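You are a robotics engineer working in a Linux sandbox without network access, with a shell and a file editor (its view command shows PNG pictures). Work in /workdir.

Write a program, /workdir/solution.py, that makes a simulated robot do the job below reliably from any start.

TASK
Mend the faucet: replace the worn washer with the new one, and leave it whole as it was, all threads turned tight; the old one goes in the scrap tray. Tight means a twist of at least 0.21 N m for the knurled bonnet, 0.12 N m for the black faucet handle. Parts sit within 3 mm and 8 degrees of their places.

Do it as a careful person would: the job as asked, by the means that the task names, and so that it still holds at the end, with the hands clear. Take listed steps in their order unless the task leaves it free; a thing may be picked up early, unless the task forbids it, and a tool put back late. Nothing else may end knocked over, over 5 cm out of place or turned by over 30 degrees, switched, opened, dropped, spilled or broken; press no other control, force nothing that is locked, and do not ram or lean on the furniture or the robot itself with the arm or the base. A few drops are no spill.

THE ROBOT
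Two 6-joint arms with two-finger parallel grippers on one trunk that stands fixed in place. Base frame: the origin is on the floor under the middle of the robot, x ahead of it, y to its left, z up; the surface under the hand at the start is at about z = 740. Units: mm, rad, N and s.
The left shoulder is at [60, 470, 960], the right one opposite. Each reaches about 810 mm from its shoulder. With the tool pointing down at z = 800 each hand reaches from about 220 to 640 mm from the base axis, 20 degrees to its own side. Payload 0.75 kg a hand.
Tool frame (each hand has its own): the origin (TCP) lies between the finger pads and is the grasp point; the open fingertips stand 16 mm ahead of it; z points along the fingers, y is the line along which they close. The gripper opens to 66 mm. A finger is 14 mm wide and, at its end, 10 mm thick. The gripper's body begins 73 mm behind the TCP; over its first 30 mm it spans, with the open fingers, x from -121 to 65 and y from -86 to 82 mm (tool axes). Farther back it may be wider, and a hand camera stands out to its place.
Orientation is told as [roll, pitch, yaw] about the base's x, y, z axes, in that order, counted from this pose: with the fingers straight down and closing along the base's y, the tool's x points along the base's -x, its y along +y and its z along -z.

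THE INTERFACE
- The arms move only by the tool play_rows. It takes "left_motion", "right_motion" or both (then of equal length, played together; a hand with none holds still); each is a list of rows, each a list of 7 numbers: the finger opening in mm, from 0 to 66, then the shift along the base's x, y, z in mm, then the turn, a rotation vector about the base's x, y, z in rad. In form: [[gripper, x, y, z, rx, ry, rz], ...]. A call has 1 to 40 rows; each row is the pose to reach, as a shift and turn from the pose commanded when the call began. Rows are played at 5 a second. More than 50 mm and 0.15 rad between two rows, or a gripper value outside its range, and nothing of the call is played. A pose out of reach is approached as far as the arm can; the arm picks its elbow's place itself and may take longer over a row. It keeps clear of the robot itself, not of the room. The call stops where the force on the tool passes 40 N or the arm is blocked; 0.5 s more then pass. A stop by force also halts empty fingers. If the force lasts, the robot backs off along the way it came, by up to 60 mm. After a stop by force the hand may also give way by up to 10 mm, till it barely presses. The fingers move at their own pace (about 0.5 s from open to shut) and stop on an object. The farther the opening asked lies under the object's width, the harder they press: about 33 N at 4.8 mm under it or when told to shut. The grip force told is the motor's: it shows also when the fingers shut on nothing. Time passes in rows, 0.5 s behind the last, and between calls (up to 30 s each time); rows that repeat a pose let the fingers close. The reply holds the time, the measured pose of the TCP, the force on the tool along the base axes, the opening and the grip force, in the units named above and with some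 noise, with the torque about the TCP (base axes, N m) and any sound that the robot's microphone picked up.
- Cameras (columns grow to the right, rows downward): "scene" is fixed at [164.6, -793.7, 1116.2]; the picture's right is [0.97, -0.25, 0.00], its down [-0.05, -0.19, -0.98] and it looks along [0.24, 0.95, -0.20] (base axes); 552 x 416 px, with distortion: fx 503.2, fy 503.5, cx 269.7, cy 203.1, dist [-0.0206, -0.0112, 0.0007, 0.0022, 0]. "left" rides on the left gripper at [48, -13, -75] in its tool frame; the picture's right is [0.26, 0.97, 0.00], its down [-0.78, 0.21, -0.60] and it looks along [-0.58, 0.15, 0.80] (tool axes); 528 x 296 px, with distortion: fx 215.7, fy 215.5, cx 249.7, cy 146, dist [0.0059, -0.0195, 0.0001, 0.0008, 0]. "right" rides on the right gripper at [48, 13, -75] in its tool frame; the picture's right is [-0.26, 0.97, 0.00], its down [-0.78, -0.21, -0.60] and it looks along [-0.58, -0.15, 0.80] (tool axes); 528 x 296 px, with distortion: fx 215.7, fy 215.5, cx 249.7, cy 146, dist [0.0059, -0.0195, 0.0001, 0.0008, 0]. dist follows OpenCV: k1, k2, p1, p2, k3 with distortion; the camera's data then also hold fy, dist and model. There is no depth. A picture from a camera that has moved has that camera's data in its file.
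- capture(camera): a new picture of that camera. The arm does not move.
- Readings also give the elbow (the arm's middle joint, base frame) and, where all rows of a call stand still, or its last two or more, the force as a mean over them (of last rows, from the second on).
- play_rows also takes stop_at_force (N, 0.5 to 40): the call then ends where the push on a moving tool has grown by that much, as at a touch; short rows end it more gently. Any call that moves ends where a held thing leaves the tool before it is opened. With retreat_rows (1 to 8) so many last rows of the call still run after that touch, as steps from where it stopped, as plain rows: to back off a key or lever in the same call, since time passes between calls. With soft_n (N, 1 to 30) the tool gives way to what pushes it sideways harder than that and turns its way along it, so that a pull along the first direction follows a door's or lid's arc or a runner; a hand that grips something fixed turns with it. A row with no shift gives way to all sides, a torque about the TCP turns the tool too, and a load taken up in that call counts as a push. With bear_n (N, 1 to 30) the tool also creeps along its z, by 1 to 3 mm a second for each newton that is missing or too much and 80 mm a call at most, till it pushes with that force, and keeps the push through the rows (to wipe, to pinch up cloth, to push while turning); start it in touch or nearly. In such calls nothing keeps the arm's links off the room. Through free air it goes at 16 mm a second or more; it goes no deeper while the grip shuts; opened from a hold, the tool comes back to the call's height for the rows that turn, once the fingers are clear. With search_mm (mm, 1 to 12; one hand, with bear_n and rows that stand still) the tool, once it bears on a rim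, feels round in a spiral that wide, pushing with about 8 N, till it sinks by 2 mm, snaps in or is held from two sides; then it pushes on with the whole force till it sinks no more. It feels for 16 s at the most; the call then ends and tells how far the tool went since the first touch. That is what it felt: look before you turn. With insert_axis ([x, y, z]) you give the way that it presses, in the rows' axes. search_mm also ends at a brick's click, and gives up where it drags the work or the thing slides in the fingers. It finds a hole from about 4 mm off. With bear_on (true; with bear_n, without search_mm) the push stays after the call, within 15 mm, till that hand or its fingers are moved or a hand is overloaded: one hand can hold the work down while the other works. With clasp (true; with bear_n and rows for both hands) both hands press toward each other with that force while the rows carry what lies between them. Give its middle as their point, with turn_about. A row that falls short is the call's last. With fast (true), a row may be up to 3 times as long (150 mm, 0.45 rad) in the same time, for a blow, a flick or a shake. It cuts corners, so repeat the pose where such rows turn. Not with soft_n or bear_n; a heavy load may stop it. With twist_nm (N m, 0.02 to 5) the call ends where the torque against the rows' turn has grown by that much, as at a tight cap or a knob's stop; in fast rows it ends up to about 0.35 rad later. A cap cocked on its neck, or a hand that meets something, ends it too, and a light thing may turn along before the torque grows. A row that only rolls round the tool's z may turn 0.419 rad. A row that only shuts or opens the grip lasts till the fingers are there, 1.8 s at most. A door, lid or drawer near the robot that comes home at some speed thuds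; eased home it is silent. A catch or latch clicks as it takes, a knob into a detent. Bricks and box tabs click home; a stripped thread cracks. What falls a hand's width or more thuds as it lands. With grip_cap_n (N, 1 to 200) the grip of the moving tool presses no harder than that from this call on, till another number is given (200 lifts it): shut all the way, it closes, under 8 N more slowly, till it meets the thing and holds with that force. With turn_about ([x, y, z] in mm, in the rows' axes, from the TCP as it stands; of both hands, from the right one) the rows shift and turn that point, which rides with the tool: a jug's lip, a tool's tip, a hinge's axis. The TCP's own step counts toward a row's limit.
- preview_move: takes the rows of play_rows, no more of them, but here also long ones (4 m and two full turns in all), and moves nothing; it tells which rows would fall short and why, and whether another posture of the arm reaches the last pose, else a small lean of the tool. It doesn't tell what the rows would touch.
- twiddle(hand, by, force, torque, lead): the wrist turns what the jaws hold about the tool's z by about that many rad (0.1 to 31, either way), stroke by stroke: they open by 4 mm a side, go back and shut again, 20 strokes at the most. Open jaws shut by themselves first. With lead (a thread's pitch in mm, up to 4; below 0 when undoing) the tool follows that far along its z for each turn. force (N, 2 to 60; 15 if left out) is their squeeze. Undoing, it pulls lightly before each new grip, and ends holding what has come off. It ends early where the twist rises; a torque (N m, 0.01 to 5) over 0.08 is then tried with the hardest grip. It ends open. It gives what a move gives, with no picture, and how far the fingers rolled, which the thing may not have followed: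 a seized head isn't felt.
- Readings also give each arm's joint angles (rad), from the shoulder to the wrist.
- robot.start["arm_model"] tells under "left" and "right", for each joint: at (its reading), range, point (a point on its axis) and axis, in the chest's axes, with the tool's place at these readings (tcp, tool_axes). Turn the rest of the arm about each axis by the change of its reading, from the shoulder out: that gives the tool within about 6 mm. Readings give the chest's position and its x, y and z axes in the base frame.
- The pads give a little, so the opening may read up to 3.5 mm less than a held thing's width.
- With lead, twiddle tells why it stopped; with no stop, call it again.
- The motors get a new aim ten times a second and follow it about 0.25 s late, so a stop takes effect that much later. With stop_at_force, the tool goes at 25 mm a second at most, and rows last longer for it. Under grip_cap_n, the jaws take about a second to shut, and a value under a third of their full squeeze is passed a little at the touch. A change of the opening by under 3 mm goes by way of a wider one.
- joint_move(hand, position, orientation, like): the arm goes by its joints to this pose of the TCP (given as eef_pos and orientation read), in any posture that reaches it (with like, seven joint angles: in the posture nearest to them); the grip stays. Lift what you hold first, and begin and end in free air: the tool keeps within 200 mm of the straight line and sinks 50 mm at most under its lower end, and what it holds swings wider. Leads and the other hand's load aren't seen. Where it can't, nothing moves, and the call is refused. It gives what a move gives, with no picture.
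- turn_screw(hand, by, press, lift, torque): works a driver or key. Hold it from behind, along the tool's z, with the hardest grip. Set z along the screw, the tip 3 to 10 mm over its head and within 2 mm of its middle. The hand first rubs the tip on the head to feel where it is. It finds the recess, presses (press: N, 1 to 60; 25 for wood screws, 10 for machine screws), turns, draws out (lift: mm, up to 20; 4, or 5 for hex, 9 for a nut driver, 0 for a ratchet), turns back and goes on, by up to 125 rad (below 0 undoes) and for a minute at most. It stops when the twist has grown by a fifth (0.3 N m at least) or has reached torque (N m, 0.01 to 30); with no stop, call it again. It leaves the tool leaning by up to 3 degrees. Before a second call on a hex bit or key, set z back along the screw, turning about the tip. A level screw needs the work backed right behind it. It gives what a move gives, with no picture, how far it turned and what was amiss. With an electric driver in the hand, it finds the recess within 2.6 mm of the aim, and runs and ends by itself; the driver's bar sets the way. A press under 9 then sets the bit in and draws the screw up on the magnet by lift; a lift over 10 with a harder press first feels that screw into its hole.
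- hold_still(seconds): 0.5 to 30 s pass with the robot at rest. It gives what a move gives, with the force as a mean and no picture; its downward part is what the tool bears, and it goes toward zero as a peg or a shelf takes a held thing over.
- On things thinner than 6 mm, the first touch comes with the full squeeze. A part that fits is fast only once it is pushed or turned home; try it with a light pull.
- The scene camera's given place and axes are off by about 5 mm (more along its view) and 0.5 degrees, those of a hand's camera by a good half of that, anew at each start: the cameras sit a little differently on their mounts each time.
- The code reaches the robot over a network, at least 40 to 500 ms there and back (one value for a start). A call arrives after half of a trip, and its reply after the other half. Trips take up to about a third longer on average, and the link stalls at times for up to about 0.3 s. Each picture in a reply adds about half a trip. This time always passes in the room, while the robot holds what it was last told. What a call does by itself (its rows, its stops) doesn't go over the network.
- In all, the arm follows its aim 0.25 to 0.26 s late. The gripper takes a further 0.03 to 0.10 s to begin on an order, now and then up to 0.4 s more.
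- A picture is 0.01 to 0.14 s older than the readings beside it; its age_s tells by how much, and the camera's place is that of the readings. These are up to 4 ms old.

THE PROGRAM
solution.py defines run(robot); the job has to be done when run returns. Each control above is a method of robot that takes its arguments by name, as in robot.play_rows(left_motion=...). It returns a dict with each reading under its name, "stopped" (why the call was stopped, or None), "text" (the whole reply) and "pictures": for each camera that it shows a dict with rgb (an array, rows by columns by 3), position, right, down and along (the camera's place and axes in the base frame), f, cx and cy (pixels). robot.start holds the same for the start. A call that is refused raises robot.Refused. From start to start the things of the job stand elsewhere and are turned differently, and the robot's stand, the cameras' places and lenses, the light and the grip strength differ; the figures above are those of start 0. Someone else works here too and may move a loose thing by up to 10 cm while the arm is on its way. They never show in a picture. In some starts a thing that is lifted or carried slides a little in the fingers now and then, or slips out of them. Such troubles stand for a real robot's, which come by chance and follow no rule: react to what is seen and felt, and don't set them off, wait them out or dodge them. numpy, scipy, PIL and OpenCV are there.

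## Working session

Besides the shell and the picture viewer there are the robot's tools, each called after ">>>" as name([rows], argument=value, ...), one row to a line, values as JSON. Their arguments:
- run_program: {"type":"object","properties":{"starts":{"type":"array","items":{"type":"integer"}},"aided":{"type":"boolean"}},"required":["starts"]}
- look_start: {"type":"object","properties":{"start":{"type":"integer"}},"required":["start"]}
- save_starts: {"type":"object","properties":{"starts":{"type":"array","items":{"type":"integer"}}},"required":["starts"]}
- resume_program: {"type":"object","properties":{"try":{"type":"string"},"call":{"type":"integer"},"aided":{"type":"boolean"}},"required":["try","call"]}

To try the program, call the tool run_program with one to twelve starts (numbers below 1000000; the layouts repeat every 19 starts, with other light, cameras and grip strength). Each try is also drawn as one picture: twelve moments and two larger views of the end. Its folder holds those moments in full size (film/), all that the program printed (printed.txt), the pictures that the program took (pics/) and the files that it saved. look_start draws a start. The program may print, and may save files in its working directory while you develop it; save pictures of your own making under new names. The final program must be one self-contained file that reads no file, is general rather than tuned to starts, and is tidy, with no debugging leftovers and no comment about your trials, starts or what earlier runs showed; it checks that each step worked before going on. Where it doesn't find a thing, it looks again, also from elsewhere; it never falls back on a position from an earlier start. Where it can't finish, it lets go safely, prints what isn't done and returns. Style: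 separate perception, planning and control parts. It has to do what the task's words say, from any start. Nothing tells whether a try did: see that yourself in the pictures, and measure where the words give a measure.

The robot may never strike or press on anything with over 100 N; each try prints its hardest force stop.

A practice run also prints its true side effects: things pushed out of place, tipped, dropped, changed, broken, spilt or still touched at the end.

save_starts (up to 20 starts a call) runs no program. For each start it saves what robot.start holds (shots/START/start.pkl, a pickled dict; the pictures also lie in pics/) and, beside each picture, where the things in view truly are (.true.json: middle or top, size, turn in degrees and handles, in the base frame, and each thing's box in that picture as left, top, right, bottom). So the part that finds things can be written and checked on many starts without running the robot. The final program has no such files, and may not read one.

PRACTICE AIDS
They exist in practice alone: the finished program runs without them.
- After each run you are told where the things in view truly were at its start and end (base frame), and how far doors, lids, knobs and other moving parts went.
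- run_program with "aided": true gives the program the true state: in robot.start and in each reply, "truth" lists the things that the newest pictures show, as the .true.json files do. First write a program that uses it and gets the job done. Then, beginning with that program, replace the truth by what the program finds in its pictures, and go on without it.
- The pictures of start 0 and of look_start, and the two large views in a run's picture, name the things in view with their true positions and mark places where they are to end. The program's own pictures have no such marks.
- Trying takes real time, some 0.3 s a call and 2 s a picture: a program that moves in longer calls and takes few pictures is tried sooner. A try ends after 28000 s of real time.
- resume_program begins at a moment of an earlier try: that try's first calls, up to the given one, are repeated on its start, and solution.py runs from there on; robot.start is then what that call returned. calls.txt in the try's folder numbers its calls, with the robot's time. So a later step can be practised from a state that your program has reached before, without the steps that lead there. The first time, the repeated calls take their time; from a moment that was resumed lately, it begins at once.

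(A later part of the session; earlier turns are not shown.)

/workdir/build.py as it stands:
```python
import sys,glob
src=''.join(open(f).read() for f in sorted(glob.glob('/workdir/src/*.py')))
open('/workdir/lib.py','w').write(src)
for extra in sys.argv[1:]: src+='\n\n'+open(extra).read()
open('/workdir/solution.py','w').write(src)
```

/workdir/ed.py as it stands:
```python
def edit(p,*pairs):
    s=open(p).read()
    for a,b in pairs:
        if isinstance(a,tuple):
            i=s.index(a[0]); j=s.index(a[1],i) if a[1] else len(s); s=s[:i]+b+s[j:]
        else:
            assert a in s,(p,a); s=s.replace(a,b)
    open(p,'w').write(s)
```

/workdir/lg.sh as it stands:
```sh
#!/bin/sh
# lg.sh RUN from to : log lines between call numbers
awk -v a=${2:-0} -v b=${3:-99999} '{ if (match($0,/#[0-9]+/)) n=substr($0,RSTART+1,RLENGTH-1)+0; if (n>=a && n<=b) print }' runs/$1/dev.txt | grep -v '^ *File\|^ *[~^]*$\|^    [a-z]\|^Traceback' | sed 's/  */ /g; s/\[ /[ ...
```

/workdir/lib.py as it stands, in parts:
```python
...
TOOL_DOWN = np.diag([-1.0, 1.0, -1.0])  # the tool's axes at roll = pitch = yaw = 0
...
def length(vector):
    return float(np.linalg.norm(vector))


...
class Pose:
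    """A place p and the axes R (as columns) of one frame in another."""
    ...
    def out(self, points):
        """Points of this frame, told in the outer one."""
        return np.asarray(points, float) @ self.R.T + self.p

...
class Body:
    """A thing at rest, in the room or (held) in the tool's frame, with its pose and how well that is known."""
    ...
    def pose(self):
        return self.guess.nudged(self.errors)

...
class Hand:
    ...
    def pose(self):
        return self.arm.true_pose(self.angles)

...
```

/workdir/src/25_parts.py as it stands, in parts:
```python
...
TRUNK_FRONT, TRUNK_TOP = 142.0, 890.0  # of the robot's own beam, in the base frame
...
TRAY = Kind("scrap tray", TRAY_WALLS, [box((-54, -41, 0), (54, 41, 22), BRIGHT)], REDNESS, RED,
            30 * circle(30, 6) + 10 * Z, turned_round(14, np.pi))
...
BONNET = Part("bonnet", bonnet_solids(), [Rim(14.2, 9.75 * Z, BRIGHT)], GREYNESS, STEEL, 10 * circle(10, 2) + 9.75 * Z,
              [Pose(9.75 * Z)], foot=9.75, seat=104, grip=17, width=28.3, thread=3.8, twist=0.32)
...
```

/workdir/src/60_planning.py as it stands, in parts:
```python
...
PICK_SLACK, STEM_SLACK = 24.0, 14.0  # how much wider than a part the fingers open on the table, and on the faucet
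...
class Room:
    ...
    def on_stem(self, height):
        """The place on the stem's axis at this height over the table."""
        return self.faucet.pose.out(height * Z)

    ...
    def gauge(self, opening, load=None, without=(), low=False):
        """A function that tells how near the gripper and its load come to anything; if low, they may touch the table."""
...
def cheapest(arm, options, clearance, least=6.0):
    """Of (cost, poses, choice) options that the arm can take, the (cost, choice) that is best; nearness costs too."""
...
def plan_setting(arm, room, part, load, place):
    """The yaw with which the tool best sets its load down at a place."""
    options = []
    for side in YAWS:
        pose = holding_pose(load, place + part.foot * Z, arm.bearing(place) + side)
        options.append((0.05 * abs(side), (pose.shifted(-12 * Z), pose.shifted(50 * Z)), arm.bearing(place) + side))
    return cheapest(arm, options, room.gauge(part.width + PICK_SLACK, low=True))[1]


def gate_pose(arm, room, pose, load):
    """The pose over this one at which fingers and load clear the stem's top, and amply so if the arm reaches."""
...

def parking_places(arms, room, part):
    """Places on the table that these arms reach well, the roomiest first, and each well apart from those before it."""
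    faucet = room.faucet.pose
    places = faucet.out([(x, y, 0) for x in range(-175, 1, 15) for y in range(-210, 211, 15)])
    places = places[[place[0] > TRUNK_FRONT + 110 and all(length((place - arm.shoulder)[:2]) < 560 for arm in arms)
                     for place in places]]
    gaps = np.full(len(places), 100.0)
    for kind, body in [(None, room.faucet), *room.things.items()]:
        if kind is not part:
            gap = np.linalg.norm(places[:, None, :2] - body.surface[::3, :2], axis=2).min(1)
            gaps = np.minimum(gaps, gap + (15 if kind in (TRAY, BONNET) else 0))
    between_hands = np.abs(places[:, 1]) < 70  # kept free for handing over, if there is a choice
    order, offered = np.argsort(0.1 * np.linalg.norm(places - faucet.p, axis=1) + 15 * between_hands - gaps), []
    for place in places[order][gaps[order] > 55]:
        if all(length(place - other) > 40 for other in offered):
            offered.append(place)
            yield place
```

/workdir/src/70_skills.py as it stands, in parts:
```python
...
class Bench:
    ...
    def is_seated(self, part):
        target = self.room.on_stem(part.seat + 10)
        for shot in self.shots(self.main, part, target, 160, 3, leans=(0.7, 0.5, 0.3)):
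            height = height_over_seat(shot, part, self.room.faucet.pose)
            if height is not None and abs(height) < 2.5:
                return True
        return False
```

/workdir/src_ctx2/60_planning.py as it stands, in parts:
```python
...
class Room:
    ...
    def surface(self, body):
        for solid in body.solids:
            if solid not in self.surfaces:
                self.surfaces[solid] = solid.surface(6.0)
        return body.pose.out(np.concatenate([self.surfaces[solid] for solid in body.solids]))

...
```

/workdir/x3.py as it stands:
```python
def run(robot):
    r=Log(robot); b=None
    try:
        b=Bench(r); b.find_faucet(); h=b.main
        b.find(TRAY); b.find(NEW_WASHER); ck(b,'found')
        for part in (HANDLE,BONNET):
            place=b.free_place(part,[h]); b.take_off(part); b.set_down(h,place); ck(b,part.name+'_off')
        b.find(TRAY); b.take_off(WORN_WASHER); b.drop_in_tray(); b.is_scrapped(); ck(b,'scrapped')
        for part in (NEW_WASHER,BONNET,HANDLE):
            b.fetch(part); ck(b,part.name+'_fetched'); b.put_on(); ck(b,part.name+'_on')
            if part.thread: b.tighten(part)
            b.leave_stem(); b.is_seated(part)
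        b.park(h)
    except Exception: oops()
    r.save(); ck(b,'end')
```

```bash
cd /workdir && python - <<'E'
from ed import edit
edit('src/60_planning.py',
(('def parking_places',None),'''def parking_places(arms, room, part):
    """Places on the table that these arms reach well, the roomiest first, and each well apart from those before it."""
    faucet = room.faucet.pose
    places = faucet.out([(x, y, 0) for x in range(-175, 1, 15) for y in range(-210, 211, 15)])
    gaps = np.full(len(places), 100.0)
    for kind, body in [(None, room.faucet), *room.things.items()]:
        if kind is not part:
            gap = np.linalg.norm(places[:, None, :2] - body.surface[::3, :2], axis=2).min(1)
            gaps = np.minimum(gaps, gap + (15 if kind in (TRAY, BONNET) else 0))
    farthest = np.max([np.linalg.norm((places - arm.shoulder)[:, :2], axis=1) for arm in arms], axis=0)
    between_hands = np.abs(places[:, 1]) < 70  # kept free for handing over, if there is a choice
    costs = 0.1 * np.linalg.norm(places - faucet.p, axis=1) + 15 * between_hands + np.maximum(farthest - 550, 0) - gaps
    fit = (gaps > 50) & (farthest < 590) & (places[:, 0] > TRUNK_FRONT + 90)
    load, offered = Body(part.solids, Pose((part.grip - part.foot) * Z, TOOL_DOWN), held=True), []
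    for place in places[fit][np.argsort(costs[fit])]:
        if all(length(place - other) > 40 for other in offered):
            if all(plan_setting(arm, room, part, load, place) is not None for arm in arms):
                offered.append(place)
                yield place


'''),
("    return cheapest(arm, options, room.gauge(part.width + PICK_SLACK, low=True))[1]\n\n\ndef gate_pose","    return cheapest(arm, options, room.gauge(part.width + PICK_SLACK, without=[part], low=True))[1]\n\n\ndef gate_pose"))
edit('src/70_skills.py',("        target = self.room.on_stem(part.seat + 10)\n","        target = self.room.faucet.pose.out((-20, 0, part.seat))\n"))
E
python build.py && OMP_NUM_THREADS=1 timeout 560 python t14.py
```

```text
0 r gate -7 [[-145, -165, True], [-145, 0, True], [np.float64(0.0), np.float64(0.0), np.float64(-2.4), np.float64(0.0), np.float64(2.0)]] relay [-145, 90] drop ([0, 0, 14], 0.0) {'l': (np.float64(0.0), (np.float64(0.0), 0)), 'r': (np.float64(0.69), (np.float64(0.0), 0.6))} [np.float64(0.24), np.float64(0.02)] 2s
1 l gate -30 [[-145, 210, True], [-145, -75, True], [np.float64(0.0), np.float64(0.0), np.float64(1.6), np.float64(0.0), np.float64(1.6)]] relay [-85, -90] drop ([0, 0, 19], 0.6) {'l': (np.float64(0.0), (np.float64(0.0), 0)), 'r': (inf, None)} [np.float64(0.1), np.float64(0.08)] 8s
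2 r gate -45 [[-115, -75, True], [-115, -195, True], [np.float64(0.0), np.float64(0.0), np.float64(0.0), np.float64(0.0), np.float64(1.2)]] relay [-115, 75] drop ([0, 0, 14], 0.0) {'l': (np.float64(0.02), (np.float64(-0.4), 0)), 'r': (np.float64(0.62), (np.float64(-0.4), 0.6))} [np.float64(0.04), np.float64(0.02)] 1s
3 missing ['new washer', 'knurled bonnet', 'black faucet handle', 'scrap', 'yellow pressure knob', 'blue relief valve', 'washer block', 'teal tap handle', 'valve rest']
4 r gate -46 [[-55, -135, True], [-160, -90, True], [np.float64(0.0), np.float64(0.0), np.float64(0.0), np.float64(0.0), np.float64(1.2)]] relay [-130, 120] drop ([0, 0, 17], 0.4) {'l': (np.float64(0.02), (np.float64(-0.4), 0)), 'r': (np.float64(0.32), (np.float64(-0.4), 0.3))} [np.float64(0.04), np.float64(0.02)] 4s
5 r gate -80 [[-100, -90, True], [-115, -210, True], [np.float64(0.0), np.float64(0.0), np.float64(0.0), np.float64(0.0), np.float64(0.0)]] relay [-100, 90] drop ([0, 0, 14], 0.0) {'l': (np.float64(0.6), (np.float64(-2.4), -0.2)), 'r': (np.float64(0.57), (np.float64(1.6), -0.2))} [np.float64(0.06), np.float64(0.02)] 2s
6 r gate -10 [[-55, -135, True], [-175, -135, True], [np.float64(0.0), np.float64(0.0), np.float64(2.4), np.float64(0.0), np.float64(-2.0)]] relay [-175, 135] drop ([0, 0, 16], 0.2) {'l': (np.float64(0.0), (np.float64(0.0), 0)), 'r': (np.float64(0.5), (np.float64(0.0), 0.5))} [np.float64(0.04), np.float64(0.04)] 1s
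7 r gate -45 [[-100, -90, True], [-100, -210, True], [np.float64(0.0), np.float64(0.0), np.float64(0.0), np.float64(0.0), np.float64(-1.2)]] relay [-115, 75] drop ([0, 0, 14], 0.0) {'l': (np.float64(0.06), (np.float64(1.2), 0)), 'r': (np.float64(0.42), (np.float64(2.4), -0.3))} [np.float64(0.08), np.float64(0.02)] 1s
8 r gate -10 [[-175, -15, True], [-175, -210, True], [np.float64(0.0), np.float64(0.0), np.float64(2.4), np.float64(0.0), np.float64(-2.0)]] relay [-175, 105] drop ([0, 0, 14], 0.0) {'l': (np.float64(0.46), (np.float64(0.4), 0.4)), 'r': (np.float64(0.18), (np.float64(1.6), -0.1))} [np.float64(0.0), np.float64(0.0)] 1s
9 r gate -13 [[-100, -90, True], [-70, -210, True], [np.float64(0.0), np.float64(0.0), np.float64(2.4), np.float64(0.0), np.float64(-2.0)]] relay [-130, 60] drop ([0, 0, 16], 0.2) {'l': (np.float64(0.4), (np.float64(-2.4), -0.1)), 'r': (inf, None)} [np.float64(0.06), np.float64(0.0)] 2s
10 r gate -13 [[-100, -90, True], [-145, -195, True], [np.float64(0.0), np.float64(0.0), np.float64(-2.4), np.float64(0.0), np.float64(-2.0)]] relay [-130, 60] drop ([0, 0, 14], 0.0) {'l': (np.float64(0.0), (np.float64(0.0), 0)), 'r': (np.float64(0.3), (np.float64(0.0), 0.3))} [np.float64(0.06), np.float64(0.06)] 1s
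11 r gate -46 [[-130, -60, True], [-145, -180, True], [np.float64(0.0), np.float64(0.0), np.float64(0.0), np.float64(0.0), np.float64(1.2)]] relay [-115, 105] drop ([0, 0, 14], 0.0) {'l': (np.float64(0.02), (np.float64(0.0), 0)), 'r': (np.float64(0.0), (np.float64(0.0), 0))} [np.float64(0.04), np.float64(0.02)] 1s
12 r gate -7 [[-55, -135, True], [-10, -210, True], [np.float64(0.0), np.float64(0.0), np.float64(2.4), np.float64(0.0), np.float64(2.0)]] relay [-145, 90] drop ([12, 0, 19], 0.6) {'l': (np.float64(0.84), (np.float64(0.4), 0.6)), 'r': (inf, None)} [np.float64(0.06), np.float64(0.15)] 15s
13 r gate -13 [[-100, -90, True], [-10, -165, True], [np.float64(0.0), np.float64(0.0), np.float64(2.4), np.float64(0.0), np.float64(-2.0)]] relay [-175, 135] drop ([0, 0, 16], 0.2) {'l': (np.float64(0.02), (np.float64(-0.4), 0)), 'r': (inf, None)} [np.float64(0.06), np.float64(0.04)] 2s
14 r gate -113 [[-100, -90, True], [-130, 60, True], [np.float64(0.0), np.float64(0.0), np.float64(0.0), np.float64(0.0), np.float64(0.0)]] relay [-85, 150] drop ([0, 0, 17], 0.4) {'l': (np.float64(0.2), (np.float64(-2.0), -0.1)), 'r': (np.float64(0.08), (np.float64(1.2), 0))} [np.float64(0.06), np.float64(0.1)] 6s
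15 missing ['new washer', 'knurled bonnet', 'black faucet handle', 'scrap', 'washer block', 'yellow pressure knob']
16 r gate -7 [[-10, -150, True], [-145, -150, True], [np.float64(0.0), np.float64(0.0), np.float64(-2.4), np.float64(0.0), np.float64(2.0)]] relay [-145, 90] drop ([-24, 0, 16], 0.2) {'l': (np.float64(0.0), (np.float64(0.0), 0)), 'r': (inf, None)} [np.float64(0.04), np.float64(0.26)] 11s
17 r gate -44 [[-145, -15, True], [-130, -135, True], [np.float64(0.0), np.float64(0.0), np.float64(0.0), np.float64(0.0), np.float64(1.2)]] relay [-100, 90] drop ([0, 0, 17], 0.4) {'l': (np.float64(0.37), (np.float64(-1.6), 0)), 'r': (np.float64(0.2), (np.float64(1.2), -0.1))} [np.float64(0.1), np.float64(0.04)] 5s
18 r gate -10 [[-145, 15, True], [-160, -150, True], [np.float64(0.0), np.float64(0.0), np.float64(2.4), np.float64(0.0), np.float64(-2.0)]] relay [-175, 120] drop ([0, 0, 16], 0.2) {'l': (np.float64(0.0), (np.float64(0.0), 0)), 'r': (np.float64(0.2), (np.float64(0.0), 0.2))} [np.float64(0.0), np.float64(0.0)] 2s
```

```bash
cd /workdir && python build.py dev.py x3.py
```

```text
(no output)
```

>>> run_program(starts=[2,5,7,11,14,0], aided=true)

```text
start 2: the program ran to its end; ended at 1041 s after 408 calls; force stops 0; side effects: none; picture: runs/014_start2/film.png
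truly, at the start (base frame, mm): new washer middle [392.0, 129.0, 756.0], turned -70.0 degrees; knurled bonnet middle [400.0, -60.0, 854.0], turned -90.0 degrees; black faucet handle middle [400.0, -60.0, 917.0], turned -90.0 degrees; scrap top [421.0, -227.0, 744.0], turned -86.0 degrees; washer block middle [392.0, 129.0, 749.0], turned -70.0 degrees; scrap tray middle [421.0, -227.0, 751.0], turned -86.0 degrees; blue relief valve middle [370.0, 330.0, 754.0], turned 90.0 degrees; yellow pressure knob middle [260.0, 345.0, 747.0], turned 90.0 degrees; valve rest middle [370.0, 330.0, 745.0], turned -90.0 degrees
truly, at the end (base frame, mm): new washer middle [400.0, -59.0, 856.0], turned -126.0 degrees; knurled bonnet middle [400.0, -60.0, 854.0], turned -142.0 degrees; black faucet handle middle [400.0, -60.0, 917.0], turned -71.0 degrees; worn washer middle [422.0, -228.0, 748.0], turned 30.0 degrees; scrap top [421.0, -227.0, 744.0], turned -86.0 degrees; blue relief valve middle [370.0, 330.0, 754.0], turned 90.0 degrees; keg lid middle [370.0, 420.0, 749.0], turned 90.0 degrees; valve rest middle [370.0, 330.0, 745.0], turned -90.0 degrees; grey gas regulator middle [485.0, 335.0, 772.0], turned -90.0 degrees; black beer tap middle [474.0, 420.0, 772.0], turned -90.0 degrees; mini keg middle [400.0, 600.0, 843.0], turned -90.0 degrees; scrap tray middle [421.0, -227.0, 751.0], turned -86.0 degrees; washer block middle [392.0, 129.0, 749.0], turned -70.0 degrees

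start 5: the program ran to its end; ended at 152 s after 37 calls; force stops 0; side effects: none; picture: runs/014_start5/film.png
truly, at the start (base frame, mm): new washer middle [330.0, -78.0, 756.0], turned -109.0 degrees; knurled bonnet middle [400.0, -110.0, 854.0], turned -90.0 degrees; black faucet handle middle [400.0, -110.0, 917.0], turned -90.0 degrees; scrap top [433.0, -303.0, 744.0], turned -61.0 degrees; mini keg middle [400.0, 550.0, 843.0], turned -90.0 degrees; black beer tap middle [474.0, 370.0, 772.0], turned -90.0 degrees; keg lid middle [370.0, 370.0, 749.0], turned 90.0 degrees; teal tap handle middle [260.0, 380.0, 767.0], turned 90.0 degrees; leaflet middle [724.0, 550.0, 973.0], turned -90.0 degrees; scrap tray middle [433.0, -303.0, 751.0], turned -61.0 degrees; grey gas regulator middle [485.0, 285.0, 772.0], turned -90.0 degrees; blue relief valve middle [370.0, 280.0, 754.0], turned 90.0 degrees; valve rest middle [370.0, 280.0, 745.0], turned -90.0 degrees; washer block middle [330.0, -78.0, 749.0], turned -109.0 degrees; leaflet riser middle [725.0, 550.0, 790.0], turned -90.0 degrees
truly, at the end (base frame, mm): new washer middle [330.0, -78.0, 756.0], turned -109.0 degrees; knurled bonnet middle [400.0, -110.0, 854.0], turned -90.0 degrees; black faucet handle middle [400.0, -110.0, 917.0], turned -90.0 degrees; scrap top [433.0, -303.0, 744.0], turned -61.0 degrees; washer block middle [330.0, -78.0, 749.0], turned -109.0 degrees; scrap tray middle [433.0, -303.0, 751.0], turned -61.0 degrees; teal tap handle middle [260.0, 380.0, 767.0], turned 90.0 degrees; leaflet middle [662.0, -111.0, 873.0], turned -105.0 degrees; yellow pressure knob middle [260.0, 295.0, 747.0], turned 90.0 degrees; keg lid middle [370.0, 370.0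, 749.0], turned 90.0 degrees; blue relief valve middle [370.0, 280.0, 754.0], turned 90.0 degrees; mini keg middle [400.0, 550.0, 843.0], turned -90.0 degrees; valve rest middle [370.0, 280.0, 745.0], turned -90.0 degrees; black beer tap middle [474.0, 370.0, 772.0], turned -90.0 degrees; grey gas regulator middle [485.0, 285.0, 772.0], turned -90.0 degrees
<run_path>.Trouble: there is no free way for the hand

start 7: the program ran to its end; ended at 1034 s after 391 calls; force stops 0; side effects: none; picture: runs/014_start7/film.png
truly, at the start (base frame, mm): new washer middle [380.0, 80.0, 756.0], turned -124.0 degrees; knurled bonnet middle [400.0, -60.0, 854.0], turned -90.0 degrees; black faucet handle middle [400.0, -60.0, 917.0], turned -90.0 degrees; scrap top [442.0, -252.0, 744.0], turned -103.0 degrees; washer block middle [380.0, 80.0, 749.0], turned -124.0 degrees; scrap tray middle [442.0, -252.0, 751.0], turned -103.0 degrees; blue relief valve middle [370.0, 330.0, 754.0], turned 90.0 degrees; yellow pressure knob middle [260.0, 345.0, 747.0], turned 90.0 degrees; valve rest middle [370.0, 330.0, 745.0], turned -90.0 degrees
truly, at the end (base frame, mm): new washer middle [400.0, -60.0, 856.0], turned -107.0 degrees; knurled bonnet middle [400.0, -60.0, 854.0], turned 159.0 degrees; black faucet handle middle [400.0, -60.0, 917.0], turned -81.0 degrees; worn washer middle [439.0, -250.0, 748.0], turned 6.0 degrees; scrap top [442.0, -252.0, 744.0], turned -103.0 degrees; teal tap handle middle [260.0, 430.0, 767.0], turned 90.0 degrees; yellow pressure knob middle [260.0, 345.0, 747.0], turned 90.0 degrees; blue relief valve middle [370.0, 330.0, 754.0], turned 90.0 degrees; keg lid middle [370.0, 420.0, 749.0], turned 90.0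 degrees; valve rest middle [370.0, 330.0, 745.0], turned -90.0 degrees; mini keg middle [400.0, 600.0, 843.0], turned -90.0 degrees; grey gas regulator middle [485.0, 335.0, 772.0], turned -90.0 degrees; black beer tap middle [474.0, 420.0, 772.0], turned -90.0 degrees; scrap tray middle [442.0, -252.0, 751.0], turned -103.0 degrees

start 11: the program ran to its end; ended at 841 s after 355 calls; force stops 0; side effects: none; picture: runs/014_start11/film.png
truly, at the start (base frame, mm): new washer middle [296.0, -13.0, 756.0], turned -89.0 degrees; knurled bonnet middle [450.0, -110.0, 854.0], turned -90.0 degrees; black faucet handle middle [450.0, -110.0, 917.0], turned -90.0 degrees; scrap top [441.0, -271.0, 744.0], turned -61.0 degrees; mini keg middle [450.0, 550.0, 843.0], turned -90.0 degrees; teal tap handle middle [310.0, 380.0, 767.0], turned 90.0 degrees; keg lid middle [420.0, 370.0, 749.0], turned 90.0 degrees; black beer tap middle [524.0, 370.0, 772.0], turned -90.0 degrees; scrap tray middle [441.0, -271.0, 751.0], turned -61.0 degrees; blue relief valve middle [420.0, 280.0, 754.0], turned 90.0 degrees; yellow pressure knob middle [310.0, 295.0, 747.0], turned 90.0 degrees; valve rest middle [420.0, 280.0, 745.0], turned -90.0 degrees; grey gas regulator middle [535.0, 285.0, 772.0], turned -90.0 degrees; leaflet middle [774.0, 550.0, 973.0], turned -90.0 degrees; washer block middle [296.0, -13.0, 749.0], turned -89.0 degrees
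truly, at the end (base frame, mm): knurled bonnet middle [450.0, -110.0, 854.0], turned -110.0 degrees; black faucet handle middle [450.0, -110.0, 917.0], turned -70.0 degrees; teal tap handle middle [310.0, 380.0, 767.0], turned 90.0 degrees; yellow pressure knob middle [310.0, 295.0, 747.0], turned 90.0 degrees; keg lid middle [420.0, 370.0, 749.0], turned 90.0 degrees; blue relief valve middle [420.0, 280.0, 754.0], turned 90.0 degrees; valve rest middle [420.0, 280.0, 745.0], turned -90.0 degrees; mini keg middle [450.0, 550.0, 843.0], turned -90.0 degrees; scrap tray middle [441.0, -271.0, 751.0], turned -61.0 degrees; black beer tap middle [524.0, 370.0, 772.0], turned -90.0 degrees; grey gas regulator middle [535.0, 285.0, 772.0], turned -90.0 degrees

start 14: the program ran to its end; ended at 892 s after 325 calls; force stops 0; side effects: none; picture: runs/014_start14/film.png
truly, at the start (base frame, mm): new washer middle [368.0, -44.0, 756.0], turned -95.0 degrees; knurled bonnet middle [400.0, -160.0, 854.0], turned -90.0 degrees; black faucet handle middle [400.0, -160.0, 917.0], turned -90.0 degrees; scrap top [482.0, -356.0, 744.0], turned -112.0 degrees; mini keg middle [400.0, 500.0, 843.0], turned -90.0 degrees; leaflet middle [724.0, 500.0, 973.0], turned -90.0 degrees; black beer tap middle [474.0, 320.0, 772.0], turned -90.0 degrees; keg lid middle [370.0, 320.0, 749.0], turned 90.0 degrees; teal tap handle middle [260.0, 330.0, 767.0], turned 90.0 degrees; scrap tray middle [482.0, -356.0, 751.0], turned -112.0 degrees; grey gas regulator middle [485.0, 235.0, 772.0], turned -90.0 degrees; blue relief valve middle [370.0, 230.0, 754.0], turned 90.0 degrees; washer block middle [368.0, -44.0, 749.0], turned -95.0 degrees; valve rest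 middle [370.0, 230.0, 745.0], turned -90.0 degrees; leaflet riser middle [725.0, 500.0, 790.0], turned -90.0 degrees; yellow pressure knob middle [260.0, 245.0, 747.0], turned 90.0 degrees
truly, at the end (base frame, mm): new washer middle [400.0, -160.0, 856.0], turned -175.0 degrees; knurled bonnet middle [400.0, -160.0, 854.0], turned -89.0 degrees; black faucet handle middle [400.0, -160.0, 917.0], turned 149.0 degrees; worn washer middle [485.0, -359.0, 748.0], turned 21.0 degrees; scrap top [482.0, -356.0, 744.0], turned -112.0 degrees; mini keg middle [400.0, 500.0, 843.0], turned -90.0 degrees; keg lid middle [370.0, 320.0, 749.0], turned 90.0 degrees; blue relief valve middle [370.0, 230.0, 754.0], turned 90.0 degrees; valve rest middle [370.0, 230.0, 745.0], turned -90.0 degrees; black beer tap middle [474.0, 320.0, 772.0], turned -90.0 degrees; scrap tray middle [482.0, -356.0, 751.0], turned -112.0 degrees; grey gas regulator middle [485.0, 235.0, 772.0], turned -90.0 degrees

start 0: the program ran to its end; ended at 356 s after 130 calls; force stops 0; side effects: bf bonnet is still touched; picture: runs/014_start0/film.png
truly, at the start (base frame, mm): new washer middle [317.0, 173.0, 756.0], turned -67.0 degrees; knurled bonnet middle [400.0, -10.0, 854.0], turned -90.0 degrees; black faucet handle middle [400.0, -10.0, 917.0], turned -90.0 degrees; scrap top [375.0, -119.0, 744.0], turned -60.0 degrees; washer block middle [317.0, 173.0, 749.0], turned -67.0 degrees; scrap tray middle [375.0, -119.0, 751.0], turned -60.0 degrees
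truly, at the end (base frame, mm): new washer middle [317.0, 173.0, 756.0], turned -67.0 degrees; knurled bonnet middle [255.0, -24.0, 758.0], turned -36.0 degrees; black faucet handle middle [272.0, -188.0, 777.0], turned -118.0 degrees; worn washer middle [400.0, -10.0, 856.0], turned -90.0 degrees; scrap top [375.0, -119.0, 744.0], turned -60.0 degrees; scrap tray middle [375.0, -119.0, 751.0], turned -60.0 degrees; washer block middle [317.0, 173.0, 749.0], turned -67.0 degrees; teal tap handle middle [260.0, 480.0, 767.0], turned 90.0 degrees; yellow pressure knob middle [260.0, 395.0, 747.0], turned 90.0 degrees; blue relief valve middle [370.0, 380.0, 754.0], turned 90.0 degrees; valve rest middle [370.0, 380.0, 745.0], turned -90.0 degrees; keg lid middle [370.0, 470.0, 749.0], turned 90.0 degrees; grey gas regulator middle [485.0, 385.0, 772.0], turned -90.0 degrees; black beer tap middle [474.0, 470.0, 772.0], turned -90.0 degrees; mini keg middle [400.0, 650.0, 843.0], turned -90.0 degrees
<run_path>.Trouble: the right hand has been stopped on its way
```

```bash
cd /workdir && ./lg.sh 014_start2 | grep -v "stops so far"
```

```text
#2 find_faucet()
 #4 calibrate(right)
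 #29 calibrate -> None [396.57 -64.14 740.96] [-0.21 -0.04 0.07 -1.16 1.9 -1.88] [-2.34 -3.32 1.64] sup 0.73
#29 find(scrap tray)
 #31 spot(scrap tray <[396.6 -64.1 741. ] t[-0. 0.]> [335.41 -193.59 740.96] 200) -> body<[421.6 -232.6 740. ] t[-0. 0.]> score 0.93
 #33 spot(scrap tray <[396.6 -64.1 741. ] t[-0. 0.]> [421.62 -232.58 740.04] 130) -> body<[418.6 -230.9 738.9] t[-0. 0.]> score 0.94
#33 find(new washer)
 #35 spot(new washer <[396.6 -64.1 741. ] t[-0. 0.]> [335.41 -193.59 740.96] 200) -> None score 0.29
 #37 spot(new washer <[396.6 -64.1 741. ] t[-0. 0.]> [337.74 66.4 740.96] 200) -> body<[397.3 133.2 745. ] t[0. 0.]> score 0.88
 #39 spot(new washer <[396.6 -64.1 741. ] t[-0. 0.]> [397.3 133.2 744.99] 130) -> body<[389.8 124.4 756.7] t[-0. 0.]> score 0.54
CK found 39
#39 free_place(handle (right))
 #41 is_bare(<[396.6 -64.1 741. ] t[-0. 0.]> [295.77 -153.24 740.96] 35 0.70) -> True 
#41 free_place -> [295.77 -153.24 740.96] 
#41 take_off(handle)
 #49 grip_on_stem(handle 140.00 -2.75) -> True at<[397. -63.8 916.3] t[0.1 -0.1]> w26.1 f33 F[-8.3, -10.6, 0.6]
 #50 roll 5.50 went 5.49 dz 1.4 twist 0.03 
 #52 comes_free() -> False at<[397.3 -63.7 917.7] t[-0.2 0. ]> w26.1 f33 F[6.2, 7.8, 6.2]
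 #58 grip_on_stem(handle 141.41 -2.75) -> True at<[396.9 -64.5 918. ] t[-0.3 -0.3]> w26.3 f33 F[-0.1, 0.0, 2.1]
 #59 roll 5.50 went 5.49 dz 1.0 twist -0.02 
 #61 comes_free() -> False at<[396.1 -64.5 919.4] t[-0.8 -0.8]> w26.2 f33 F[-11.1, -13.6, -4.4]
 #67 grip_on_stem(handle 142.82 -2.75) -> True at<[396.7 -64. 917.3] t[-0.1 -0. ]> w26.2 f33 F[4.3, 5.0, 1.6]
 #68 roll 5.50 went 5.50 dz 1.4 twist -0.00 
 #70 comes_free() -> False at<[397. -64.1 918.7] t[-0.1 0.1]> w26.2 f33 F[11.5, 15.1, 4.0]
 #74 grip_on_stem(handle 144.23 -2.75) -> True at<[397.1 -63.8 919.9] t[-0.1 0.1]> w26.1 f33 F[4.8, 5.8, 0.4]
 #75 roll 5.50 went 5.50 dz 0.7 twist 0.00 
 #76 comes_free() -> True at<[397.4 -63.4 927.4] t[-0. 0.1]> w26.1 f33 F[3.1, 3.8, -1.6]
 #76 leave_stem()
#78 set_down(right [295.77 -153.24 740.96])
 #81 spot_held(handle <[0. 0. -33.] t[0. 0.]>) -> held<[0.9 -0. -37.6] t[0.6 0.1]> sup 0.63
 #81 is_bare(<[396.6 -64.1 741. ] t[-0. 0.]> [295.77 -153.24 740.96] 30 0) -> True 
 #87 sink(right <[296.2 -153.5 761.4] t[-0.4 0.4]>) -> 10.45 at<[297. -151.9 771.8] t[-0.1 1.1]> w26.1 f33 F[-2.4, -2.0, 1.5]
CK handle_off 89
#89 free_place(bonnet (right))
 #91 is_bare(<[396.6 -64.1 741. ] t[-0. 0.]> [279.7 -273.1 740.96] 35 0.70) -> True 
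#91 free_place -> [279.7 -273.1 740.96] 
#91 take_off(bonnet)
 #98 grip_on_stem(bonnet 104.00 -2.75) -> True at<[396.9 -64.4 861.4] t[-0. 0.1]> w27.8 f33 F[8.2, 8.3, 3.8]
 #99 roll 5.50 went 5.50 dz 0.8 twist 0.09 
 #101 comes_free() -> False at<[396.9 -64.3 862.2] t[-0.2 0.1]> w27.8 f33 F[7.8, 11.1, 4.5]
 #105 grip_on_stem(bonnet 105.14 -2.75) -> True at<[397.1 -63.8 862.4] t[-0.1 0.4]> w28.6 f33 F[7.5, 8.2, 0.2]
 #106 roll 5.50 went 5.49 dz 0.8 twist 0.01 
 #108 comes_free() -> False at<[397.1 -63.9 863.2] t[-0.1 0.4]> w28.6 f33 F[9.7, 11.2, 5.1]
 #111 grip_on_stem(bonnet 106.28 -2.75) -> True at<[397.1 -64.4 863.4] t[-0.2 0.3]> w27.6 f33 F[5.9, 8.5, 3.0]
 #112 roll 5.50 went 5.49 dz 1.0 twist 0.07 
 #114 comes_free() -> False at<[396.5 -64.3 864.4] t[-0.2 0.3]> w27.6 f33 F[0.9, 2.1, -2.1]
 #121 grip_on_stem(bonnet 107.42 -2.75) -> True at<[396.9 -63.9 865. ] t[-0.2 0.4]> w28.6 f33 F[-10.3, -10.6, 0.7]
 #122 roll 5.50 went 5.49 dz 0.7 twist -0.02 
 #124 comes_free() -> False at<[396.6 -64.7 868.5] t[-0.4 0.2]> w28.6 f33 F[-4.8, -7.7, -1.9]
 #128 grip_on_stem(bonnet 107.80 -2.75) -> True at<[397. -64.8 867. ] t[-0.3 0.3]> w27.6 f33 F[-5.0, -6.0, 0.1]
 #129 roll 5.50 went 5.50 dz 0.0 twist 0.00 
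 #130 comes_free() -> True at<[396.3 -65.4 872.1] t[-0.7 -0.2]> w27.6 f33 F[-0.7, -0.5, -1.5]
 #130 leave_stem()
#135 set_down(right [279.7 -273.1 740.96])
 #138 spot_held(bonnet <[0.1 0. 7.2] t[-0.7 0. ]>) -> held<[0. -0. 9.2] t[1.5 -0.4]> sup 0.63
 #138 is_bare(<[396.6 -64.1 741. ] t[-0. 0.]> [279.7 -273.1 740.96] 30 0) -> True 
 #143 sink(right <[279.9 -273. 749.9] t[-1.5 -0.3]>) -> 8.60 at<[280.6 -273.5 758.5] t[-1.7 -0.2]> w27.6 f34 F[-4.4, -5.4, 12.1]
CK bonnet_off 145
#145 find(scrap tray)
 #147 spot(scrap tray <[396.6 -64.1 741. ] t[-0. 0.]> [418.63 -230.87 738.88] 130) -> body<[417.1 -232.3 739.7] t[0. 0.]> score 0.94
#147 take_off(worn washer)
 #155 grip_on_stem(worn washer 112.00 0) -> True at<[396.4 -63.7 869.9] t[-0.1 -0.1]> w18.8 f34 F[6.2, 6.8, 0.2]
 #156 comes_free() -> True at<[396.5 -63.5 877.2] t[-0.1 -0.1]> w18.8 f33 F[2.3, 1.9, -1.8]
 #156 leave_stem()
#158 drop_in_tray()
 #158 plan_drop(held<[-0. 0. 13.] t[0.2 0. ]>) -> <[417.1 -232.3 766.7] t[0. 0.]> 
 #160 spot(scrap tray <[396.6 -64.1 741. ] t[-0. 0.]> [417.1 -232.32 739.71] 40) -> body<[416.7 -231.5 742.7] t[0. -0.]> score 0.79
 #166 sink(right <[417.1 -232.3 766.7] t[0. 0.]>) -> 1.54 at<[417.3 -232.1 768.3] t[0. 0.1]> w18.8 f34 F[0.7, 0.4, -1.6]
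#168 is_scrapped()
 #170 spot(scrap tray <[396.6 -64.1 741. ] t[-0. 0.]> [416.67 -231.53 742.68] 130) -> body<[416.4 -232.4 740.7] t[0. -0.]> score 0.94
#170 is_scrapped -> True 
CK scrapped 170
#170 fetch(new washer)
 #170 find(new washer)
 #172 spot(new washer <[396.6 -64.1 741. ] t[-0. 0.]> [389.84 124.38 756.72] 130) -> body<[389.5 124.6 756.8] t[-0. -0.]> score 0.54
 #172 plan_grasp(new washer) -> (0.02,(-1.21,0)) 
 #172 plan_grasp(new washer) -> (0.52,(0.66,0.50)) 
 #172 pick(left new washer)
 #173 calibrate(left)
 #187 calibrate -> None [396.57 -64.14 740.96] [1.17 0.81 -0.9 -3.54 2.14 -0.68] [-1.51 -1.14 -2.67] sup 0.80
 #188 plan_grasp(new washer) -> (0.02,(-1.21,0)) 
 #190 spot(new washer <[396.6 -64.1 741. ] t[-0. 0.]> [389.52 124.62 756.82] 45) -> body<[385.9 131.4 758.1] t[-0. 0.]> score 0.92
 #195 sink(left <[385.9 131.4 770.6] t[0. 0.]>) -> 2.44 at<[386.6 130.5 773.1] t[0. -0.2]> w43.2 f0 F[0.1, 0.4, -1.8]
 #198 spot_held(new washer <[1.4 0. 15. ] t[-0.3 0. ]>) -> held<[0.8 -0.1 15.2] t[-1. -0.1]> sup 0.40
 #198 free_place(new washer (left,right))
 #200 is_bare(<[396.6 -64.1 741. ] t[-0. 0.]> [282.25 11.89 740.96] 35 0.30) -> True 
 #200 free_place -> [282.25 11.89 740.96] 
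 #200 set_down(left [282.25 11.89 740.96])
 #202 spot_held(new washer <[0.8 -0.1 15.2] t[-1. -0.1]>) -> held<[0.7 0.1 15.3] t[-1.4 -0.1]> sup 0.40
 #202 is_bare(<[396.6 -64.1 741. ] t[-0. 0.]> [282.25 11.89 740.96] 30 0) -> True 
 #206 sink(left <[282.1 11.5 750.3] t[-0.5 -1.3]>) -> 10.78 at<[283.1 9.2 761. ] t[-0.4 -1.7]> w18.6 f33 F[-0.4, 1.4, 3.5]
 #209 find(new washer)
 #211 spot(new washer <[396.6 -64.1 741. ] t[-0. 0.]> [283.31 9.45 744.96] 130) -> body<[285.8 3.6 745.5] t[-0. -0.]> score 0.81
 #211 plan_grasp(new washer) -> (0.22,(-1.92,0)) 
 #211 plan_grasp(new washer) -> (0.16,(1.13,0)) 
 #211 pick(right new washer)
 #212 plan_grasp(new washer) -> (0.16,(1.13,0)) 
 #214 spot(new washer <[396.6 -64.1 741. ] t[-0. 0.]> [285.77 3.64 745.5 ] 45) -> body<[286.1 3.4 746.2] t[-0. -0.]> score 0.90
 #219 sink(right <[286.1 3.4 758.7] t[0. 0.]>) -> -0.22 at<[287.6 3.4 758.4] t[0. 0.1]> w42.7 f0 F[2.5, 5.6, -2.4]
 #222 spot_held(new washer <[0.6 0. 12.3] t[-0.1 0. ]>) -> held<[0.6 -0.1 12. ] t[-0.7 0.3]> sup 0.52
CK new washer_fetched 222
#222 put_on()
 #222 plan_insertion(new washer held<[0.6 -0.1 12. ] t[-0.7 0.3]>) -> 0.88 
 #224 spot_held(new washer <[0.6 -0.1 12. ] t[-0.7 0.3]>) -> held<[0.9 0.1 11.6] t[-0.9 0.2]> sup 0.52
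 #228 spot_held(new washer <[0.9 0.1 11.6] t[-0.9 0.2]>) -> held<[0.8 0.1 11.7] t[-0.9 0.1]> sup 0.52
 #234 sink(right <[397. -63.8 865.6] t[0.5 0.8]>) -> 32.34 at<[397.5 -63.1 898. ] t[0.6 0.8]> w18.5 f33 F[2.3, 0.7, 7.0]
 #236 spot_held(new washer <[0.8 0.1 11.7] t[-0.9 0.1]>) -> held<[0.8 0.1 11.9] t[-1.5 0. ]> sup 0.52
 #248 sink(right <[396.9 -63.8 865.8] t[1. 1.2]>) -> 4.79 at<[396.9 -63.5 870.6] t[0.9 1.2]> w18.5 f33 F[-5.4, -5.7, 0.0]
CK new washer_on 249
#249 leave_stem()
#252 is_seated(new washer)
 #254 height_over_seat(new washer <[396.6 -64.1 741. ] t[-0. 0.]>) -> -0.58 sup 0.74
#254 is_seated -> True 
#254 fetch(bonnet)
 #254 find(bonnet)
 #256 spot(bonnet <[396.6 -64.1 741. ] t[-0. 0.]> [280.35 -273.55 750.71] 130) -> body<[280.2 -273.6 749.3] t[0. -0.]> score 0.84
 #256 plan_grasp(bonnet) -> (inf,None) 
 #256 plan_grasp(bonnet) -> (0.04,(-0.07,0)) 
 #256 pick(right bonnet)
 #257 plan_grasp(bonnet) -> (0.04,(-0.07,0)) 
 #259 spot(bonnet <[396.6 -64.1 741. ] t[-0. 0.]> [280.16 -273.58 749.32] 45) -> body<[279.8 -274.1 749.6] t[0. -0.]> score 0.73
 #262 sink(right <[279.8 -274.1 756.8] t[0. 0.]>) -> 0.30 at<[279.3 -274.7 757.1] t[-0.1 -0.2]> w52.5 f0 F[-3.6, -3.1, -2.9]
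 #265 spot_held(bonnet <[-0.2 0. 7.6] t[-0. 0.]>) -> held<[-0.3 -0.1 6.2] t[0.3 -0. ]> sup 0.59
CK bonnet_fetched 265
#265 put_on()
 #265 plan_insertion(bonnet held<[-0.3 -0.1 6.2] t[0.3 -0. ]>) -> 0.88 
 #267 spot_held(bonnet <[-0.3 -0.1 6.2] t[0.3 -0. ]>) -> held<[-0.2 -0.3 6. ] t[-0. 0.9]> sup 0.59
 #271 spot_held(bonnet <[-0.2 -0.3 6. ] t[-0. 0.9]>) -> held<[-0.4 -0.3 6.2] t[0.1 0.7]> sup 0.59
 #289 sink(right <[396.2 -64.3 861.8] t[-0.6 0.4]>) -> 2.69 at<[396.6 -64.7 864.4] t[-0.4 0.6]> w27.6 f33 F[-5.3, -6.2, -1.8]
CK bonnet_on 290
#290 tighten(bonnet)
 #293 grip_on_stem(bonnet 105.90 2.75) -> True at<[396.8 -64.3 863.8] t[-0.6 0.4]> w28.4 f33 F[-4.1, -5.0, 0.6]
 #295 roll -5.50 went -5.49 dz -1.4 twist 0.01 
 #302 grip_on_stem(bonnet 105.90 2.75) -> True at<[396.4 -64.5 864. ] t[-0.5 0.3]> w28.0 f33 F[5.6, 5.9, 0.1]
 #304 roll -5.50 went -5.49 dz -1.8 twist -0.05 
 #313 grip_on_stem(bonnet 105.90 2.75) -> True at<[396.6 -64.5 863.2] t[-0.5 0.3]> w28.1 f33 F[5.0, 6.3, -0.1]
 #315 roll -5.50 went -5.49 dz -1.5 twist -0.10 
 #322 grip_on_stem(bonnet 105.90 2.75) -> True at<[396.6 -64.3 863.9] t[-0.3 0.5]> w28.3 f33 F[6.2, 6.8, -0.5]
-- 324 play_rows {'twist_nm': 0.08} stopped= stopped in row 22 (right hand): the torque grew by the amount asked; the commanded pose is now the measured one | stopped in row 22 (right hand):
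 #324 roll -5.50 went -2.78 dz -0.7 twist 0.18 stopped in row 22 (right hand): the torque grew by the amount asked; the commanded pose is now the measured one
 #329 grip_on_stem(bonnet 105.90 2.75) -> True at<[396.9 -64.1 864.5] t[0. 0.5]> w27.8 f33 F[8.5, 9.6, 0.8]
-- 331 play_rows {'twist_nm': 0.32} stopped= stopped in row 7 (right hand): the torque grew by the amount asked; the commanded pose is now the measured one | stopped in row 7 (right hand): t
 #331 roll -1.15 went -0.13 dz 0.2 twist 0.02 stopped in row 7 (right hand): the torque grew by the amount asked; the commanded pose is now the measured one
#333 leave_stem()
#336 is_seated(bonnet)
 #338 height_over_seat(bonnet <[396.6 -64.1 741. ] t[-0. 0.]>) -> -0.18 sup 0.77
#338 is_seated -> True 
#338 fetch(handle)
 #338 find(handle)
 #340 spot(handle <[396.6 -64.1 741. ] t[-0. 0.]> [296.37 -152.08 808.96] 130) -> body<[297.1 -151.5 807.5] t[-0. -0.]> score 0.69
 #340 plan_grasp(handle) -> (inf,None) 
 #340 plan_grasp(handle) -> (0.08,(-0.67,0)) 
 #340 pick(right handle)
 #341 plan_grasp(handle) -> (0.08,(-0.67,0)) 
 #343 spot(handle <[396.6 -64.1 741. ] t[-0. 0.]> [297.09 -151.46 807.45] 45) -> body<[296.5 -151.3 807.8] t[0. 0.]> score 0.62
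 #348 sink(right <[296.5 -151.3 774.8] t[0. 0.]>) -> -0.23 at<[297. -150.6 774.5] t[0.2 0.3]> w50.9 f0 F[3.4, 3.6, -3.2]
 #351 spot_held(handle <[-0.1 0. -33.2] t[0. 0.]>) -> held<[0.4 0.1 -34.7] t[0.7 0.1]> sup 0.66
CK handle_fetched 351
#351 put_on()
 #351 plan_insertion(handle held<[0.4 0.1 -34.7] t[0.7 0.1]>) -> 0.88 
 #353 spot_held(handle <[0.4 0.1 -34.7] t[0.7 0.1]>) -> held<[0.6 0.2 -35.1] t[0.7 0.4]> sup 0.66
 #356 spot_held(handle <[0.6 0.2 -35.1] t[0.7 0.4]>) -> held<[0.6 0.1 -35. ] t[0.9 0.2]> sup 0.66
 #362 sink(right <[396.6 -64.1 915.7] t[-0.7 -0.6]>) -> 3.80 at<[396.5 -64.6 919.5] t[-0.5 -0.5]> w26.5 f33 F[2.5, 0.7, 7.8]
CK handle_on 363
#363 tighten(handle)
 #368 grip_on_stem(handle 142.35 2.75) -> True at<[396.2 -64.7 918.2] t[-0.2 -0.1]> w26.4 f33 F[5.9, 6.4, 1.1]
 #370 roll -5.50 went -5.49 dz -1.5 twist -0.01 
 #377 grip_on_stem(handle 142.35 2.75) -> True at<[396.8 -63.8 918.5] t[-0.3 -0.3]> w26.4 f33 F[-3.3, -4.0, 0.5]
 #379 roll -5.50 went -5.50 dz -1.5 twist -0.02 
 #384 grip_on_stem(handle 142.35 2.75) -> True at<[396.8 -64.1 919.3] t[0.1 0. ]> w26.3 f33 F[3.4, 4.1, 0.2]
 #386 roll -5.50 went -5.50 dz -1.6 twist -0.01 
 #391 grip_on_stem(handle 142.35 2.75) -> True at<[397.2 -64. 919.8] t[0.3 0. ]> w26.1 f33 F[-1.5, -2.8, -0.8]
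-- 393 play_rows {'twist_nm': 0.08} stopped= stopped in row 17 (right hand): the torque grew by the amount asked; the commanded pose is now the measured one | stopped in row 17 (right hand):
 #393 roll -5.50 went -2.13 dz -0.5 twist 0.12 stopped in row 17 (right hand): the torque grew by the amount asked; the commanded pose is now the measured one
 #399 grip_on_stem(handle 142.35 2.75) -> True at<[396.9 -64.2 919.7] t[0.2 -0.2]> w26.4 f33 F[-3.9, -6.0, 0.6]
-- 401 play_rows {'twist_nm': 0.2} stopped= stopped in row 10 (right hand): the torque grew by the amount asked; the commanded pose is now the measured one | stopped in row 10 (right hand): 
 #401 roll -1.15 went -0.23 dz 0.1 twist -0.02 stopped in row 10 (right hand): the torque grew by the amount asked; the commanded pose is now the measured one
#403 leave_stem()
#405 is_seated(handle)
 #407 height_over_seat(handle <[396.6 -64.1 741. ] t[-0. 0.]>) -> 0.21 sup 0.79
#407 is_seated -> True 
CK end 408
```

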